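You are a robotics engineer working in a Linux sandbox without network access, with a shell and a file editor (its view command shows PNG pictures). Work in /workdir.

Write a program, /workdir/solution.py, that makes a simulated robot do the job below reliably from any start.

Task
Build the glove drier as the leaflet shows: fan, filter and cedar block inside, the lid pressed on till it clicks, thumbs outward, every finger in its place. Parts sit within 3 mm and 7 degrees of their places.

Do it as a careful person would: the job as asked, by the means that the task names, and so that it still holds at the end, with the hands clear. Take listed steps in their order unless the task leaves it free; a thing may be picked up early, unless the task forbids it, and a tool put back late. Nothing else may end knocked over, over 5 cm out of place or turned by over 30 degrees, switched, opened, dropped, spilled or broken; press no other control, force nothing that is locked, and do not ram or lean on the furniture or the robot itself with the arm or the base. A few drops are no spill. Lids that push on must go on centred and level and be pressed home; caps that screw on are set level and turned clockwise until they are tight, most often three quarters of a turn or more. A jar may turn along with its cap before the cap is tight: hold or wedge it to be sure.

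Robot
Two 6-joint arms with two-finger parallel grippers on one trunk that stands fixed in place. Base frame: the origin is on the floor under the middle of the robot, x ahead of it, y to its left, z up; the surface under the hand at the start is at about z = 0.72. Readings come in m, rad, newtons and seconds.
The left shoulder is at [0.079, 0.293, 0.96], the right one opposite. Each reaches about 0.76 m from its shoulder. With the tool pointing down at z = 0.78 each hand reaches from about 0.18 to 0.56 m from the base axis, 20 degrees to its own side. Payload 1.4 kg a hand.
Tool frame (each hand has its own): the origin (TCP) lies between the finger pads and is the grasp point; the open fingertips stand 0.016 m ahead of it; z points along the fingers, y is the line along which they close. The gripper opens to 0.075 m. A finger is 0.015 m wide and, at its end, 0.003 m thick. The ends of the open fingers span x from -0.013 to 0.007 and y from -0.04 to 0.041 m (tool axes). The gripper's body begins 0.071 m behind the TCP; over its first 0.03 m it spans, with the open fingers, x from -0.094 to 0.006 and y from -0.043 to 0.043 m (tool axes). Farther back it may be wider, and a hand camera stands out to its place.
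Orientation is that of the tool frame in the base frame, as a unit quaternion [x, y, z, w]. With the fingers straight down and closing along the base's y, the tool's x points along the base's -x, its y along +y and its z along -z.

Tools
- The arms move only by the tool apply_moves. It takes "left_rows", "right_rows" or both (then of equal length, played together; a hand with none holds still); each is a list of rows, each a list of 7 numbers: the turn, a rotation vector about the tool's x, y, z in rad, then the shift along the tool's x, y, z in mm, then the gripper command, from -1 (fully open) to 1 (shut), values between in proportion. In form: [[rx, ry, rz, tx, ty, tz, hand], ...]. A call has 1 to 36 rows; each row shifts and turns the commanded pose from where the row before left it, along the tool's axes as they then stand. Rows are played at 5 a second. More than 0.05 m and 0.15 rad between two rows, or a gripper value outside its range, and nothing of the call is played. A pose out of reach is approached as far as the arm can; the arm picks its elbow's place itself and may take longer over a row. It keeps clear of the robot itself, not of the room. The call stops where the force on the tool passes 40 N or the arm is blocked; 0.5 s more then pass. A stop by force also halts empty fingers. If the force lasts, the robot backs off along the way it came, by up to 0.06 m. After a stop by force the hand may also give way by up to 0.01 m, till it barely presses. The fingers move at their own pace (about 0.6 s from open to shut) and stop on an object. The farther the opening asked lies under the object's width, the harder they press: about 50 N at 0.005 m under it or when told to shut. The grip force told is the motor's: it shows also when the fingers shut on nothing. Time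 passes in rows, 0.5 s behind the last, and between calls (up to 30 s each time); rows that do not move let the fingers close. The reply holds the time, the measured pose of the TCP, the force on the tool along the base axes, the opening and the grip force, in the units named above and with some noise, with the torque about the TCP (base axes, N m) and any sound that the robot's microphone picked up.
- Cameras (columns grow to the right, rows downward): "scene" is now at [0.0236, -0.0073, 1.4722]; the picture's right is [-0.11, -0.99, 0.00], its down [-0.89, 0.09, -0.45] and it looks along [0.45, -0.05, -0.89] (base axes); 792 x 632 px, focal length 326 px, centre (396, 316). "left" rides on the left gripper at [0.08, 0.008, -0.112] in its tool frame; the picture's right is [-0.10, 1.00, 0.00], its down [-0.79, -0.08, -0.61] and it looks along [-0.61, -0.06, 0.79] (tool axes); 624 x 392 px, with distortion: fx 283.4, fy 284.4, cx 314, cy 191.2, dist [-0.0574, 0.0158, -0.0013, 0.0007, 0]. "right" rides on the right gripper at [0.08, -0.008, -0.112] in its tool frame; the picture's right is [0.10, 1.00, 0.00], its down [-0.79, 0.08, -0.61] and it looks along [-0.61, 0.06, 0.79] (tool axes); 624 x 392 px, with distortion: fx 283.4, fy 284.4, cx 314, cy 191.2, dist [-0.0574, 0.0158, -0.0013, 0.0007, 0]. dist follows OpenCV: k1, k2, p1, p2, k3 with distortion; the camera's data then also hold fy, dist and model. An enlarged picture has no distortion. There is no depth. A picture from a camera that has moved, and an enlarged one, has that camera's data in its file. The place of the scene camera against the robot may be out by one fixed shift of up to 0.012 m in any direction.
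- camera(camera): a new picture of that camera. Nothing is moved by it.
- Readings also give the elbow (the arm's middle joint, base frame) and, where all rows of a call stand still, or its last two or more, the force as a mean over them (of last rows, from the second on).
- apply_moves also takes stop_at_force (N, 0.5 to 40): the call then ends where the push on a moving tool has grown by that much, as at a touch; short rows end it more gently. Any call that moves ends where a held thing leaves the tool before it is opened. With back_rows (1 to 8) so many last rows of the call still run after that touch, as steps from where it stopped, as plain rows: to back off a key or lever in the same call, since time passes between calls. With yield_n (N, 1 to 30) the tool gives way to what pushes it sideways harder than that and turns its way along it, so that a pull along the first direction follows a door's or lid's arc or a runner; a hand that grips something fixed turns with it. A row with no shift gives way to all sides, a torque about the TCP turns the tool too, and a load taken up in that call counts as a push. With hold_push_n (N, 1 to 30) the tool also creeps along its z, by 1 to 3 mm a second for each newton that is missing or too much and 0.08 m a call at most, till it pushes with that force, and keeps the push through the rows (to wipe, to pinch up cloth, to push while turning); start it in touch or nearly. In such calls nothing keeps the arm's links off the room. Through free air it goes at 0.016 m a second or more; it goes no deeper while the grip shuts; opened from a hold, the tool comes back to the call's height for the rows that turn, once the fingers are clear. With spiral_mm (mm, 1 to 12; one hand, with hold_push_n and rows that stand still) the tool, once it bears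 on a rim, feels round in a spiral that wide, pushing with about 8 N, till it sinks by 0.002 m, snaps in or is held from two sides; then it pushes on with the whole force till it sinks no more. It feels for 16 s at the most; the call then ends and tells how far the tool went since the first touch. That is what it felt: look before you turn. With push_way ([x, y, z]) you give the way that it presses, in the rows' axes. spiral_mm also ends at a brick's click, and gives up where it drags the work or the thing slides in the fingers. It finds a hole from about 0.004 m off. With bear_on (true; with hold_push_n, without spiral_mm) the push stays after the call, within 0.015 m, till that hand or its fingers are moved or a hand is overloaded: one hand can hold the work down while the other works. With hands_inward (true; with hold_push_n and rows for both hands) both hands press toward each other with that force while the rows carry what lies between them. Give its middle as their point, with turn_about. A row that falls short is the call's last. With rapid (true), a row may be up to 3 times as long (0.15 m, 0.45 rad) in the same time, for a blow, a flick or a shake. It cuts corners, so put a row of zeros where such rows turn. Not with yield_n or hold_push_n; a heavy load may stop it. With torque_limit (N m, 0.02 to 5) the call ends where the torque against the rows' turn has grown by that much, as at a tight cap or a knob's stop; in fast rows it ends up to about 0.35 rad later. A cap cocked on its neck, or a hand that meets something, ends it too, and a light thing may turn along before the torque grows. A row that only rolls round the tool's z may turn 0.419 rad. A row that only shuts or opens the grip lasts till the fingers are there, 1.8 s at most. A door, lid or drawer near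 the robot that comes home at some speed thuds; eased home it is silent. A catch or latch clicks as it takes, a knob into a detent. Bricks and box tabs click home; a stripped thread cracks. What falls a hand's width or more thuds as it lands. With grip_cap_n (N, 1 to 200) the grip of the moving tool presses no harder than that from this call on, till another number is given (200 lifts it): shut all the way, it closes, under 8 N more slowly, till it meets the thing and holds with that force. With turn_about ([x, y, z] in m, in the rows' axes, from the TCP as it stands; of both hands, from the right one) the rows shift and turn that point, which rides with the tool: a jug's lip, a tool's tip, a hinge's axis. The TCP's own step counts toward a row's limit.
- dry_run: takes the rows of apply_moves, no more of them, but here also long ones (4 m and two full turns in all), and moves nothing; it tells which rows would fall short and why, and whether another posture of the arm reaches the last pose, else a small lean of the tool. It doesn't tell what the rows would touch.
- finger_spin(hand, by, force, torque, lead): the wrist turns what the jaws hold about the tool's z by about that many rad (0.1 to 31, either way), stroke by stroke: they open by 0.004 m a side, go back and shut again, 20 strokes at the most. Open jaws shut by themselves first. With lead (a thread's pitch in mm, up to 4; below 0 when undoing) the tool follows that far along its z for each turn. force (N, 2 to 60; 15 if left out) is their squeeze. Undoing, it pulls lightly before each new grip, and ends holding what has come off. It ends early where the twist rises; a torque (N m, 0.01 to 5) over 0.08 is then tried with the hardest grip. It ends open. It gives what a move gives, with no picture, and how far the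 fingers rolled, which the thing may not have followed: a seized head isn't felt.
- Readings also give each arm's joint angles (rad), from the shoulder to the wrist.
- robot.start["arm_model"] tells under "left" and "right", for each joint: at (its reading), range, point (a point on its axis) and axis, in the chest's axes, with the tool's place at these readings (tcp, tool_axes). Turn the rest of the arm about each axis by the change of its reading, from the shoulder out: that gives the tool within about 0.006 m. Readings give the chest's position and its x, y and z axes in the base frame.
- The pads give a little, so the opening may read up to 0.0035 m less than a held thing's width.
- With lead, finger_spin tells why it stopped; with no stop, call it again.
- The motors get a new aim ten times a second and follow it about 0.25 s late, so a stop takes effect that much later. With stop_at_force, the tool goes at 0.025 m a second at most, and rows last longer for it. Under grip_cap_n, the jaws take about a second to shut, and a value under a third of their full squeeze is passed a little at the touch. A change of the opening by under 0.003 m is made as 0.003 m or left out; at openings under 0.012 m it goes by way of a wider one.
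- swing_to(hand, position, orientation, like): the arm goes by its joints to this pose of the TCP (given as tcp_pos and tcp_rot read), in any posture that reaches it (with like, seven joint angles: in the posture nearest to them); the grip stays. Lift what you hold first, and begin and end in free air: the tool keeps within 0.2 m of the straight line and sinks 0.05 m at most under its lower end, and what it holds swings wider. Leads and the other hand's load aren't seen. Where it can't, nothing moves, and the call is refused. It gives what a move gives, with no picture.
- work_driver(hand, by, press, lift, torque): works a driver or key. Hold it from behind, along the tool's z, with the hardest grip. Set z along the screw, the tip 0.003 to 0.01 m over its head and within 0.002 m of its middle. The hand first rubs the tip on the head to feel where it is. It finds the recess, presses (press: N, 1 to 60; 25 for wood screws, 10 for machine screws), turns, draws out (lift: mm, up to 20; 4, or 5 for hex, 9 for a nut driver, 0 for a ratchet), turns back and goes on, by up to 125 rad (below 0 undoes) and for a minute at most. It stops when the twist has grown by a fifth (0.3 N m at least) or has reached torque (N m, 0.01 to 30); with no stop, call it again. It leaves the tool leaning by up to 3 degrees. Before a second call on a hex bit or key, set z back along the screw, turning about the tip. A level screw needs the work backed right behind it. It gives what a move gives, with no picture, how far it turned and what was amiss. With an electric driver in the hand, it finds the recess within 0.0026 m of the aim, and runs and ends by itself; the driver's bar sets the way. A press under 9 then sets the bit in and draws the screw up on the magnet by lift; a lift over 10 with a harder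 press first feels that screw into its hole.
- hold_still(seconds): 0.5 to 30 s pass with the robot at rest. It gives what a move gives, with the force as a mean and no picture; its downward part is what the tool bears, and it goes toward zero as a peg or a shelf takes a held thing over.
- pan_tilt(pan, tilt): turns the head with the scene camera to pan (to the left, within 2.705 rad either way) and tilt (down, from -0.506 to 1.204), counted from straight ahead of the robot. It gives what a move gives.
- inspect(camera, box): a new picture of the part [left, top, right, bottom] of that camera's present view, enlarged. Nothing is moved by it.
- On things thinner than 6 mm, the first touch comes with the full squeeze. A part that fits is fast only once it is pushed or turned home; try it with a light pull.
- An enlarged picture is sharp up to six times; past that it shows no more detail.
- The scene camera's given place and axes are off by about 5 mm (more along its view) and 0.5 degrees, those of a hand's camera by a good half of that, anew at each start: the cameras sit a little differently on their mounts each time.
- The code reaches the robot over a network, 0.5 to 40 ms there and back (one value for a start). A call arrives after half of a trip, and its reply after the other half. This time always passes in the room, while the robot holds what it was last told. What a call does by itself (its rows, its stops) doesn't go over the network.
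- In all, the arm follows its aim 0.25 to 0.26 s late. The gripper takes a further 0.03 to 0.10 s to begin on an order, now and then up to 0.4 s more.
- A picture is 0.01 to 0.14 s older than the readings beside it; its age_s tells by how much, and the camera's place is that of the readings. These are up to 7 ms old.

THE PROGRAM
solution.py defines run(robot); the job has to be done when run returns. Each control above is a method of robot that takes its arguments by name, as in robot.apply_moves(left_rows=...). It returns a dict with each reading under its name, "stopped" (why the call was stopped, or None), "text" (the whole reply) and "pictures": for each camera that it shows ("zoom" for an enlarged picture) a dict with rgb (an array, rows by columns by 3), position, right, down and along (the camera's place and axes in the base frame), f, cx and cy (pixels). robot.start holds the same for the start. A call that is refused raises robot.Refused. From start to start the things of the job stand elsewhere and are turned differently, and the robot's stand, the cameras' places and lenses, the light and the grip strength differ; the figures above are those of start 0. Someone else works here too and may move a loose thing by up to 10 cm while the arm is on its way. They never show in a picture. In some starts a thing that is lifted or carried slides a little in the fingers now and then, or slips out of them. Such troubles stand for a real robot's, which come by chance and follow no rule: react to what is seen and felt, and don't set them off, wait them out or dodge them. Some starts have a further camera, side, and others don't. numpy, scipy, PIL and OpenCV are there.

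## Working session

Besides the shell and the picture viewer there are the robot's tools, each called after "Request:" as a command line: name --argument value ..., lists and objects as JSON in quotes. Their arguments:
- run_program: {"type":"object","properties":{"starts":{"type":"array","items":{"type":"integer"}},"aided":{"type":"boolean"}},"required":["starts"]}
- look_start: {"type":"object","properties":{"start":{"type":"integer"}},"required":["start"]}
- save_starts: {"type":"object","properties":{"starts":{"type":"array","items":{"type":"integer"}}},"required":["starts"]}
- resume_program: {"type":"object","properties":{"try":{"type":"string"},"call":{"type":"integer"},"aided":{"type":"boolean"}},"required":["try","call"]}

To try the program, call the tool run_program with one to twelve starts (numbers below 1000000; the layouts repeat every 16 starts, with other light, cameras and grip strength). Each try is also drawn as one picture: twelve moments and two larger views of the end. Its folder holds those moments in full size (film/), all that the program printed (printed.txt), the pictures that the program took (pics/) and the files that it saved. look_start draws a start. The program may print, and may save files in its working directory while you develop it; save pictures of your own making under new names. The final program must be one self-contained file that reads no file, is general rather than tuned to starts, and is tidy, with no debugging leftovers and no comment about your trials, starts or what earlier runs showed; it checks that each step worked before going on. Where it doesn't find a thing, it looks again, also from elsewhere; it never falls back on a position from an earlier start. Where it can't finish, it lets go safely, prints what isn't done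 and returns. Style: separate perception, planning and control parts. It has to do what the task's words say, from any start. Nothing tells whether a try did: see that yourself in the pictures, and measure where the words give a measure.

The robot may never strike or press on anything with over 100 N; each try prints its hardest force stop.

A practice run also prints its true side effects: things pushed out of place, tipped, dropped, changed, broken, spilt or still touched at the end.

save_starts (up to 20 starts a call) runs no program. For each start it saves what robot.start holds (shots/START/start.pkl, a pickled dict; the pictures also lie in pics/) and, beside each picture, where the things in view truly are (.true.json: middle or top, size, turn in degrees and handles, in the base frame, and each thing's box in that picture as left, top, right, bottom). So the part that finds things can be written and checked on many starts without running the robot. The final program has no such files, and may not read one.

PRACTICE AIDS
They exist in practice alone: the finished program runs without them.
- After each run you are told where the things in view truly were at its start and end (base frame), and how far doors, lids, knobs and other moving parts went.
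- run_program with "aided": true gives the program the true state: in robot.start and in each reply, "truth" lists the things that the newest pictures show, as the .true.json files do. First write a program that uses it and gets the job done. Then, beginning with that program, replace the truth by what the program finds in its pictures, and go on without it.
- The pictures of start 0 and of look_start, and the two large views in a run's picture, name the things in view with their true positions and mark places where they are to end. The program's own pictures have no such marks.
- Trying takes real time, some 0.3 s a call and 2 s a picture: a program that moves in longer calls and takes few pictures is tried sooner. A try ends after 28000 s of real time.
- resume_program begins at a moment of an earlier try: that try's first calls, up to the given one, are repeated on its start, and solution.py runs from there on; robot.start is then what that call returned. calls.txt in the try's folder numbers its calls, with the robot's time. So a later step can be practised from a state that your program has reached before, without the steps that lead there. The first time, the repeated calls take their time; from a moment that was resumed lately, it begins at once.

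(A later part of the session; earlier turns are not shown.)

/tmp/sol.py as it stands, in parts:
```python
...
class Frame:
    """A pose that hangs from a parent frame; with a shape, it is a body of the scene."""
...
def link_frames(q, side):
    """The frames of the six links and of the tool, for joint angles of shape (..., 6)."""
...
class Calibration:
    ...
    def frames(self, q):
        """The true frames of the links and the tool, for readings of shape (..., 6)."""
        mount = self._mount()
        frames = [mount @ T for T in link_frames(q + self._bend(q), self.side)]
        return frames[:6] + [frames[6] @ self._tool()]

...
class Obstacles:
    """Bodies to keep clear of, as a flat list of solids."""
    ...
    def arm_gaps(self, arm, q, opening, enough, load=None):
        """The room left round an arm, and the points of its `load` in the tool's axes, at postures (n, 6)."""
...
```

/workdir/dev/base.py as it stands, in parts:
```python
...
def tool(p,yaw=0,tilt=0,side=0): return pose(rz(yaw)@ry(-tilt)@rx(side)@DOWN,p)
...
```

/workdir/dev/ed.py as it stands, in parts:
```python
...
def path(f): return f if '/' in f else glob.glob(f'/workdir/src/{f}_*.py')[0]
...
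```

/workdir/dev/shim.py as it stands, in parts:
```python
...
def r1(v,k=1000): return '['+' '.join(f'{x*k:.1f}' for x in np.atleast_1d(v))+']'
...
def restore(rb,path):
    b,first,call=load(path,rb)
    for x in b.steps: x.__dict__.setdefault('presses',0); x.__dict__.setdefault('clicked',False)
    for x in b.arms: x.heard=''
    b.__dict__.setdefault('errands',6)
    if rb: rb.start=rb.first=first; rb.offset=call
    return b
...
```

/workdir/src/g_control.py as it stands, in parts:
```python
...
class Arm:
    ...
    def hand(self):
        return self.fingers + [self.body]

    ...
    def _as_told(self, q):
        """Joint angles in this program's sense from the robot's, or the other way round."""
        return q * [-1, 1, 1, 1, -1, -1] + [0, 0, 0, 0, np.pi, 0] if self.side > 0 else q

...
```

```bash
cd /workdir; cat > /tmp/a.py <<'E'
import sys; sys.path.insert(0,'/workdir/dev')
from lk import *
b=restore(None,'/workdir/runs/032_start69/ck_0.pkl'); l,r=b.arms
def setq(a,q):
    q=a._as_told(np.delete(q,2)); a.q=q; F=a.model.frames(q); a.tool.T=F[-1]
    for limb,link in zip(a.limbs,LIMBS): limb.T=F[link]
    return q
setq(r,np.array([-0.311, -0.105, 0.0, 1.604, 1.452, 1.564, -0.305]))
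for q in ([1.197, 1.166, 0.0, 0.913, 0.386, 1.395, -0.346],[1.197, 1.136, 0.0, 0.883, 0.449, 1.393, -0.356],[1.196, 1.119, 0.0, 0.826, 0.527, 1.393, -0.356]):
    q=setq(l,np.array(q)); print(r1(Obstacles(r.hand()+r.limbs).arm_gaps(l,q[None],.03,.2)),r1(Obstacles([Frame(shape=TRUNK)]).arm_gaps(l,q[None],.03,.2)),[r1(T[:3,3]) for T in link_frames(q,1)[2:5]])
for a,q in ((r,[1.23, 1.031, 0.0, 0.942, 0.747, 1.557, -0.012]),(r,[1.21, 1.075, 0.0, 0.965, 0.843, 1.255, -0.36]),(l,[0.689, 0.379, 0.0, 2.262, 0.817, 1.522, -0.618]),(l,[-1.009, 0.223, 0.0, 2.492, 0.375, 1.494, 0.794]),(r,[1.243, 1.025, 0.0, 1.044, 0.696, 1.401, -0.37])):
    o=l if a is r else r; setq(o,np.insert(o._as_told(o.rest),2,0))
    q=setq(a,np.array(q)); print(r1(Obstacles(o.hand()+o.limbs).arm_gaps(a,q[None],.07,.2)),r1(Obstacles([Frame(shape=TRUNK)]).arm_gaps(a,q[None],.07,.2)))
E
python /tmp/a.py; sed -n 56,66p runs/032_start69/log.txt | cut -c1-120
```

```text
[60.2] [60.4] ['[155.9 55.5 1064.0]', '[244.7 -171.0 997.2]', '[261.6 -214.1 939.5]']
[55.7] [64.8] ['[154.7 58.5 1071.2]', '[244.9 -171.3 1019.1]', '[261.7 -214.3 961.3]']
[50.6] [67.2] ['[154.3 60.4 1075.3]', '[245.8 -172.3 1041.6]', '[262.6 -215.0 983.5]']
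[26.0] [3.4]
[27.7] [2.3]
[200.0] [25.4]
[200.0] [13.7]
[12.6] [1.5]
== cedar block t=345 cedar block@[299.5 -249.5 741.1] left z[0.5 0.0 -0.9] y[0.0 1.0 0.0]  cpu 0
   [37] tool 2.0/0.1 ag 0.79 0.87/320 d 0.6/0.3  e-t[0.0 0.3 -0.0] y180.0 t0
   [38] tool 1.5/0.1 ag 0.81 0.91/320 d 0.9/0.6  e-t[0.5 -0.4 -0.3] y180.0 t0
!! t=363 cedar block: the left arm was stopped: stopped in row 1 (left hand): the arm was blocked; the commanded pose is
== cedar block t=371 cedar block@[300.5 -250.4 740.7] left z[-0.5 0.0 -0.9] y[-0.0 -1.0 -0.0]  cpu 4
   [39] tool 0.3/0.1 ag 0.80 0.93/320 d 0.3/0.6  e-t[0.3 -0.1 -0.2] y180.0 t0
   [40] tool 1.4/0.2 ag 0.83 0.93/320 d 0.3/0.4  e-t[0.4 -0.4 -0.3] y180.0 t0
!! t=396 cedar block: the left arm was stopped: stopped in row 7 (left hand): the arm was blocked; the commanded pose is
!! t=401 freeing the left hand: the left arm was stopped: stopped in row 7 (left hand): the arm was blocked; the command
   [41] tool 1.2/0.4 ag 0.78
  closer [390.8 275.4 741.0] cedar block -> cedar block 0.95 [390.6 275.7 741.0] tilt 0 e-t[0.6 -0.3 -0.0] y-120.0 t0
```

```bash
cd /workdir && wc -l src/*.py && ls dev && ls runs | tail -20 && df -h /workdir | tail -1
```

```text
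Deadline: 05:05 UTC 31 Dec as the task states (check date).
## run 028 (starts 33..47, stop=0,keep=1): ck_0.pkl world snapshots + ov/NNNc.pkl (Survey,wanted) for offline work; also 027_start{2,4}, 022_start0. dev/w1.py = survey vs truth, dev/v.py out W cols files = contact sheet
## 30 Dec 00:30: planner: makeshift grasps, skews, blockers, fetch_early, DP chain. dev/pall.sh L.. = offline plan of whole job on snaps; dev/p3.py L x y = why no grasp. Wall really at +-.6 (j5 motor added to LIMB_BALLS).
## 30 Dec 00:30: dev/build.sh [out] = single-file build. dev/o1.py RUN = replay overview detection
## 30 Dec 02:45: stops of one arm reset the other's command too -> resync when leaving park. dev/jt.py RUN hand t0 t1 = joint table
   266 src/a_geometry.py
   279 src/b_models.py
   148 src/c_kinematics.py
   359 src/d_fitting.py
   162 src/e1_world.py
   272 src/e2_survey.py
    94 src/e3_looks.py
   389 src/f_planning.py
   251 src/g_control.py
   158 src/h1_workplace.py
   240 src/h2_handling.py
   172 src/h3_job.py
  2790 total
D.json
__pycache__
ba.py
base.py
build.sh
c1.py
calls.py
dv.py
ed.py
jl.py
jt.py
jw.py
k1.py
k2.py
kin6.pkl
le.py
lk.py
mk.sh
o1.py
p1.py
p2.py
p3.py
pall.sh
pshapes.py
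replay.py
s1.py
s2.py
shim.py
slide.py
slips.py
sm.sh
sol_insert.py
t1.py
t2.py
t3.py
t4.py
t5.py
t6.py
t7.py
t8.py
tr.sh
v.py
w1.py
028_start44
028_start45
028_start47
029_start46
029_start48
029_start51
029_start60
030_start48
031_start54
031_start56
031_start62
031_start64
032_start65
032_start66
032_start67
032_start68
032_start69
032_start71
032_start73
032_start74
/dev/vda        252G   17G   65G  21% /
```

```bash
cd /workdir && cat src/h3_job.py src/h2_handling.py
```

```text
# ======================================================================================
# The job: the leaflet, step by step
# ======================================================================================

class Builder:
    MOST_SETBACKS, MOST_GOES = 8, 20

    def __init__(self, robot):
        self.foundation, self.steps = leaflet_steps()
        self.place = Workplace(robot, [seat.kind for seat in [self.foundation] + self.steps])
        self.world, self.arms = self.place.world, self.place.arms
        self.errands = 6

    def left_to_do(self):
        return [seat for seat in self.steps if seat.part is None]

    def loose_parts(self):
        return [part for part in self.world.parts if not part.hangs_from(self.foundation.part)]

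    def build(self):
        self.place.get_ready()
        self.foundation.part = self.world.all_of(BASE)[0]
        self.carry_on()

    def carry_on(self):
        goes, setbacks = [], []
        while True:
            self.take_stock()
            if not self.left_to_do():
                return
            seat = self.left_to_do()[0]
            if setbacks.count(seat) >= self.MOST_SETBACKS or goes.count(seat) >= self.MOST_GOES:
                raise Trouble(f"the {seat.name} couldn't be fitted")
            goes.append(seat)
            try:
                self.work_on(seat)
            except Trouble as trouble:
                note(f"{seat.name}: {trouble}")
                setbacks.append(seat)
                self.free_hands()

    def take_stock(self):
        """Check that everything, fitted or loose, is still where it was, and find again what isn't."""
        gone = self.place.survey([seat for seat in dict.fromkeys(step.holder for step in self.steps) if seat.part])
        for part in gone:
            note(f"the {part.name} isn't where it was")
        for seat in self.steps:
            if seat.part in gone:
                seat.part = None
        self.place.find_missing([seat for seat in self.left_to_do() if seat.holder.part])

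    def choose(self, seat):
        """The loose part that is best moved next on the way to filling a seat, and the leg that moves it."""
        errand = self.errands > 0 and self.fetch_early()
        self.errands = self.errands - 1 if errand else 0
        if errand:
            return errand
        parts = [part for part in self.loose_parts() if part.kind is seat.kind]
        if not parts:
            self.place.search_anew()
            raise Trouble("it can't be found")
        parts.sort(key=lambda part: -part.middle[1] - seat.guides(part))
        cost, chosen, leg = np.inf, None, None
        for grasps, part in itertools.product((seat.kind.grasps, seat.kind.all_grasps), parts):
            if cost > (REGRASP_TOLL + 3 if grasps is seat.kind.grasps else 3 * REGRASP_TOLL):
                its_cost, its_leg = Planner(self.world, part, self.arms, grasps).transfer(seat)
                if its_cost < cost:
                    cost, chosen, leg = its_cost, part, its_leg
        return (chosen, leg) if leg else self.make_room(parts[:1])

    def aside(self, part, shun):
        """A leg that takes a part to a handier place on the mat, away from the parts to `shun`."""
        seat = next(seat for seat in self.left_to_do() if seat.kind is part.kind)
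        return Planner(self.world, part, self.arms, part.kind.all_grasps).transfer(seat, shun)[1]

    def hardship(self, part, ghosts=()):
        """The cost of the easiest way to take a part up."""
        start = Planner(self.world, part, self.arms, part.kind.all_grasps, ghosts=ghosts).start()
        return start.best.min() if start.best_visit() else np.inf

    def fetch_early(self):
        """A part that will be hard to get at once the drier has grown before it, and a leg that fetches it now."""
        ghosts = [Frame(seat.T, None, seat.kind.shape) for seat in self.left_to_do()]
        base = self.foundation.part
        for part in self.loose_parts():
            if part.middle[0] > base.middle[0] and not any(seat.kind is part.kind for seat in self.steps[:4]):
                later = self.hardship(part, ghosts)
                leg = later > 4.5 and self.hardship(part) + 2 < later and self.aside(part, [base])
                if leg:
                    return part, leg
        return None

    def make_room(self, blocked):
        """A part that stands in the way of the last of the `blocked` ones, and a leg that takes it aside."""
        part = blocked[-1]
        movable = [other for other in self.loose_parts() if other not in blocked and not other.kind.large
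                   and norm(other.middle - part.middle) < .19 + other.shape.reach]
        visit = Planner(self.world, part, self.arms, part.kind.all_grasps, movable).start().best_visit()
        if not visit or not visit.blockers or len(blocked) > 3:
            raise Trouble(f"no hand can get at the {part.name}")
        for other in visit.blockers:
            leg = self.aside(other, blocked)
            if leg:
                return other, leg
        return self.make_room(blocked + visit.blockers[:1])

    def work_on(self, seat):
        """Take a part to a seat, or to a place from which it can be taken there."""
        part, (visit, stop, next_visit) = self.choose(seat)
        arm = visit.arm
        attempted = part.T @ visit.symmetry @ visit.grasp.T @ visit.skew
        try:
            take_hold(self.place, part, visit)
            if seat.guides(part) and (seat.presses < len(part.kind.forces) or part.kind is LID):
                visit.symmetry = seat.symmetry_of(part)
                return Fitting(self.place, visit, seat).finish()
            lift(self.place, arm)
            placing = self.approach(next_visit, seat if stop is None else None, stop)
            attempted = placing.tool_at(0)
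            placing.finish()
        except Trouble:
            arm.failures.append(attempted)
            raise

    def approach(self, visit, seat, stop):
        """Bring the held part over its seat or its stop; where it slides in the fingers, plan anew."""
        arm, part = visit.arm, visit.arm.held
        for _ in range(4):
            if strayed(part, visit.grasp):
                stop, visit = Planner(self.world, part, [arm], [arm.grasp()]).release(seat)
            if stop is None:
                placing = (Slotting if part.kind is FILTER else Fitting)(self.place, visit, seat)
            else:
                placing = Placing(self.place, visit, stop)
            placing.approach()
            if not strayed(part, visit.grasp):
                return placing
        raise Trouble(f"the {part.name} keeps sliding in the fingers")

    def free_hands(self):
        """After trouble: set down what is still held, in a rougher way each time that fails, and back away."""
        for arm in self.arms:
            for set_down in (self.set_down, abandon, abandon, Workplace.forget_load):
                try:
                    if arm.held:
                        arm.set_grip(0, arm.held.kind.squeeze)
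                        (set_down if arm.width > 3 * MM else Workplace.forget_load)(self.place, arm)
                    arm.back_away()
                    break
                except Trouble as trouble:
                    note(f"freeing the {arm.name} hand: {trouble}")

    def set_down(self, place, arm):
        """Leave the held part in a seat that it is well into, or else stand it on the mat."""
        part = arm.held
        seats = [seat for seat in self.steps if seat.kind is part.kind and seat.holder.part and not seat.part]
        if any(seat.misfit(part)[0] < 6 * MM and seat.misfit(part)[1] < .6 * part.kind.sinks for seat in seats):
            return let_go(Visit(arm, None, arm.grasp(), OPEN, 0))
        lift(place, arm)
        stop, visit = Planner(self.world, part, [arm], [arm.grasp()]).release()
        self.approach(visit, None, stop).finish()


def run(robot):
    builder = Builder(robot)
    try:
        builder.build()
    except (Trouble, robot.Refused) as trouble:
        note(f"giving up: {trouble}")
        builder.free_hands()
    left = builder.left_to_do()
    note("not done: " + ", ".join(seat.name for seat in left) if left else "the glove drier is built")
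# ======================================================================================
# The job: taking parts up and putting them in their places
# ======================================================================================

def strayed(part, grasp):
    """Whether a held part sits in the fingers so differently from a grasp that plans for it no longer hold."""
    off = twist(grasp.T, inv(part.local))
    return norm(off[:3]) > 3.5 * MM or norm(off[3:]) > 6 * DEG


def check_hold(arm):
    if arm.width < 3 * MM:
        raise Trouble(f"the {arm.held.name} has left the fingers")


def take_hold(place, part, visit):
    """Shut the fingers on a part, after making sure from close by where it is."""
    arm, grasp, world = visit.arm, visit.grasp, place.world
    part.T = part.T @ visit.symmetry
    planned, arm.opening = part.T, visit.opening

    def tool_at(distance):
        return backed_off(part.T @ grasp.T @ visit.skew, visit.way, distance)

    def see(**leeway):
        before = part.T
        share, count = look(world, arm, corners_of(part), [world.loose_prior(part, **leeway)], place.head)[part]
        if share < .4 or count < 12:
            part.T, part.doubtful = before, True
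            raise Trouble(f"the {part.name} isn't seen where it was")
        if norm(twist(planned, part.T) / np.repeat([8 * MM, 12 * DEG], 3)) > 1:
            raise Trouble(f"the {part.name} stands otherwise than was thought")

    place.travel(arm, arm.posture_for(tool_at(visit.STAND_OFF)))
    see()
    arm.glide(tool_at(28 * MM))
    arm.settle(tool_at(28 * MM), np.zeros(3), 2 * MM, 2 * DEG, height=5 * MM, tries=3)
    see(place=1 * MM, angle=1.5 * DEG)
    arm.glide(tool_at(1 * MM), 6 * MM)
    arm.settle(tool_at(0), np.zeros(3), 1.2 * MM, 1.2 * DEG)
    miss = twist(tool_at(0), arm.tool.T)
    if norm(miss[:3]) > 6 * MM:
        raise Trouble(f"the hand stays {norm(miss[:3]) / MM:.0f} mm short of the {part.name}")
    arm.set_grip(0, part.kind.squeeze)
    if not -4.5 * MM < arm.width - grasp.width < 2.5 * MM:
        width, part.doubtful = arm.width, True
        arm.set_grip(visit.opening)
        raise Trouble(f"the fingers shut to {width / MM:.0f} mm on the {part.name}")
    off = twist(tool_at(0), arm.tool.T) * [1, 0, 1, 0, 1, 0]
    part.parent, part.local, arm.held, arm.heard = arm.tool, inv(twisted(grasp.T, off)), part, ""


def lift(place, arm):
    """Raise the held part till it is clear of what stands round it, and see how it sits in the fingers."""
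    tools = np.array([moved(arm.tool.T, height * MM * Z) for height in (25, 45, 65)])
    q = arm.model.readings(tools)
    gaps = place.obstacles(arm).arm_gaps(arm, np.nan_to_num(q), arm.width, 5 * MM, arm.load())
    arm.glide(tools[np.where(joint_room(q) > 0, gaps, -1).argmax()], 6 * MM)
    check_hold(arm)
    look(place.world, arm, corners_of(arm.held), [in_hand_prior(arm)], place.head)


def abandon(place, arm):
    """Let go of the held part just above a free spot of the mat, however it sits in the fingers."""
    depth, spots = max(arm.load()[:, 2].max(), 16 * MM) + 3 * MM, free_spots(place.world, arm.held)
    tools = np.array([pose(rot(Z * yaw) @ DOWNWARD, spot + (depth + 20 * MM) * Z)
                      for spot in spots for yaw in np.arange(-90, 91, 30) * DEG]).reshape(-1, 4, 4)
    tools = tools[joint_room(arm.model.readings(tools)) > .1]
    if not len(tools):
        raise Trouble("there is no room on the mat")
    q = arm.model.readings(tools)
    best = place.obstacles(arm).arm_gaps(arm, q, OPEN, 20 * MM, arm.load()).argmax()
    place.travel(arm, q[best])
    arm.glide(moved(tools[best], -20 * MM * Z), 3 * MM, False)
    place.forget_load(arm)


def let_go(visit):
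    arm = visit.arm
    arm.held.hang_from(None)
    arm.held = None
    arm.set_grip(min(visit.opening, visit.grasp.width + 10 * MM))
    arm.glide(backed_off(arm.tool.T, visit.way, visit.STAND_OFF), 6 * MM)


class Placing:
    """Setting a held part down at the pose T on the mat."""

    def __init__(self, place, visit, T):
        self.place, self.visit, self.arm, self.part, self._T = place, visit, visit.arm, visit.arm.held, T
        self.kind, self.hover = self.part.kind, 20 * MM

    @property
    def T(self):
        return self._T

    def tool_at(self, gap, yaw=0.):
        """The tool's pose when the part is that far above its place, and turned by that much."""
        T = pose(rot(Z * yaw) @ self.T[:3, :3], self.T[:3, 3] + gap * Z)
        return T @ self.visit.symmetry @ inv(self.part.local)

    def see(self, loose):
        check_hold(self.arm)
        look(self.place.world, self.arm, corners_of(self.part), [in_hand_prior(self.arm, loose)], self.place.head)

    def approach(self):
        self.place.travel(self.arm, self.arm.posture_for(self.tool_at(self.hover)))
        self.see(1.)

    def finish(self):
        arm, part = self.arm, self.part
        arm.glide(self.tool_at(5 * MM), 4 * MM)
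        arm.settle(self.tool_at(3 * MM), part.local[:3, 3], 3 * MM, .8 * DEG)
        arm.glide(self.tool_at(-1.5 * MM), 2 * MM, False)
        let_go(self.visit)
        self.place.world.put_down(part, part.middle + Z)
        look(self.place.world, arm, corners_of(part), [self.place.world.loose_prior(part)], self.place.head)


class Fitting(Placing):
    """Putting a held part into its seat and pressing it home."""

    def __init__(self, place, visit, seat):
        super().__init__(place, visit, None)
        self.seat, self.hover = seat, self.kind.sinks + 15 * MM

    @property
    def T(self):
        return self.seat.T

    @property
    def gap(self):
        return self.seat.misfit(self.part)[1]

    def see(self, loose):
        """Look at the part and at what it goes onto; the latter has to be where it is thought to be."""
        check_hold(self.arm)
        priors = [in_hand_prior(self.arm, loose)] + drier_priors(self.seat.holder)
        focus = np.vstack([corners_of(self.part), carry(self.T, box(.02, .02, (-.005, .02)))])
        found = look(self.place.world, self.arm, focus, priors, self.place.head)
        shares, counts = np.array([found[part] for part in found if part.hangs_from(self.seat.base)]).T
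        if shares @ counts < .4 * counts.sum():
            raise Trouble("the drier isn't seen where it was")

    def line_up(self, yaw=0.):
        """Stand just above the seat's mouth, so that lowering leads into it."""
        arm, mouth, point = self.arm, self.kind.sinks, self.part.local[:3, 3]
        arm.glide(self.tool_at(mouth + 7 * MM, yaw), 3 * MM)
        arm.settle(self.tool_at(mouth, yaw), point, 1 * MM, .8 * DEG, 6 * MM, 3 * MM, 5)
        self.see(.4)
        arm.settle(self.tool_at(mouth, yaw), point, .8 * MM, .8 * DEG, 6 * MM, 3 * MM, 8)

    def enter(self):
        """Lower the part through the seat's mouth, feeling for that if it bears on the rim; tells whether it is in."""
        arm, mouth = self.arm, self.kind.sinks
        self.line_up()
        arm.lower(self.gap - mouth + 3 * MM)
        arm.lower(4 * MM)
        if self.gap > mouth - 3.5 * MM and self.seat.misfit(self.part)[0] < 3 * MM:
            arm.push(-Z, np.clip(self.kind.push, 2, 10), 3, spiral_mm=4 if self.kind.push else 3)
        self.see(.6)
        aside, gap, angle = self.seat.misfit(self.part)
        return aside < 3.5 * MM and gap < mouth - 2.5 * MM and angle < 7 * DEG

    def press(self):
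        """Push the part home, the harder the more often that has been tried; the lid has to be heard to click."""
        arm, seat = self.arm, self.seat
        force, seat.presses = self.kind.forces[min(seat.presses, len(self.kind.forces) - 1)], seat.presses + 1
        arm.glide(self.tool_at(min(self.gap, 1 * MM)), 3 * MM, False)
        for _ in range(3 if self.kind is LID else int(force > 0)):
            if force > 10:
                arm.bear(-Z * force, self.T[:3, 3])
            arm.push(-Z, force, 10)
            if self.clicked():
                break

    def clicked(self):
        self.seat.clicked |= "snap" in self.arm.heard or "click" in self.arm.heard
        return self.seat.clicked

    def finish(self):
        for _ in range(4):
            if self.seat.guides(self.part) or self.enter():
                break
            self.arm.glide(moved(self.arm.tool.T, (self.hover - self.gap) * Z), 4 * MM)
            self.see(2.)
            if strayed(self.part, self.visit.grasp):
                raise Trouble(f"the {self.seat.name} has shifted in the fingers")
        else:
            raise Trouble(f"the {self.seat.name} doesn't enter its seat")
        self.press()
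        self.part.T = self.T @ shift(0, 0, max(self.gap, 0)) @ self.visit.symmetry
        let_go(self.visit)
        self.check()

    def check(self):
        """With the hand clear, make sure that the part sits in its seat; if it isn't seen there, find out how it stands."""
        part, seat = self.part, self.seat
        part.T = part.T @ inv(self.visit.symmetry)
        part.hang_from(seat.holder.part)
        for leeway, swing, least in ((.3 * MM, .4 * DEG, .55), (3 * MM, 2 * DEG, .4)):
            priors = [Prior(part, (leeway, leeway, 2 * MM), swing, pivot=np.zeros(3))] + drier_priors(seat.holder)
            share, count = look(self.place.world, self.arm, corners_of(part), priors, self.place.head)[part]
            aside, gap, angle = seat.misfit(part)
            if share > least and aside < 2 * MM and -3 * MM < gap < 1.9 * MM and angle < 4 * DEG:
                break
        else:
            part.hang_from(None)
            part.doubtful = share < .5
            raise Trouble(f"the {seat.name} doesn't sit right")
        if self.kind is LID and not self.clicked() and (gap > .7 * MM or seat.presses < 3):
            part.hang_from(None)
            raise Trouble("the lid hasn't clicked")
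        part.T, seat.part = blend(seat.T, part.T, .3), part


class Slotting(Fitting):
    """The filter has next to no play, neither between the base's walls nor between the ribs further down."""

    RIBS = 27.3 * MM

    def enter(self):
        """Go in between the walls askew, turn straight so that they centre the filter, and rock it into the slots."""
        arm, point = self.arm, self.part.local[:3, 3]
        askew = max((22 * DEG, -22 * DEG), key=lambda yaw: joint_room(arm.model.readings(self.tool_at(self.hover, yaw))))
        self.line_up(askew)
        for yaw in (askew, askew * .45):
            arm.glide(self.tool_at(self.RIBS + 5.5 * MM, yaw), 3 * MM)
            arm.settle(self.tool_at(self.RIBS + 5.5 * MM, yaw), point, 1 * MM, .8 * DEG, height=1 * MM)
        arm.glide(self.tool_at(self.RIBS + 5.5 * MM), 3 * MM, False)
        self.see(.6)
        arm.settle(self.tool_at(self.RIBS), point, 1 * MM, .6 * DEG, 3.5 * MM, 1.5 * MM, 4)
        arm.lower(self.gap - self.RIBS + 1 * MM)
        for swing in np.array([2, 3, 3, 4, 4]) * DEG:
            arm.rock(Z, point, swing)
            arm.lower(1 * MM, 1)
            self.see(1.)
            if self.gap < self.RIBS - 2.5 * MM and self.seat.misfit(self.part)[2] < 1.5 * DEG:
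                return True
        return False
```

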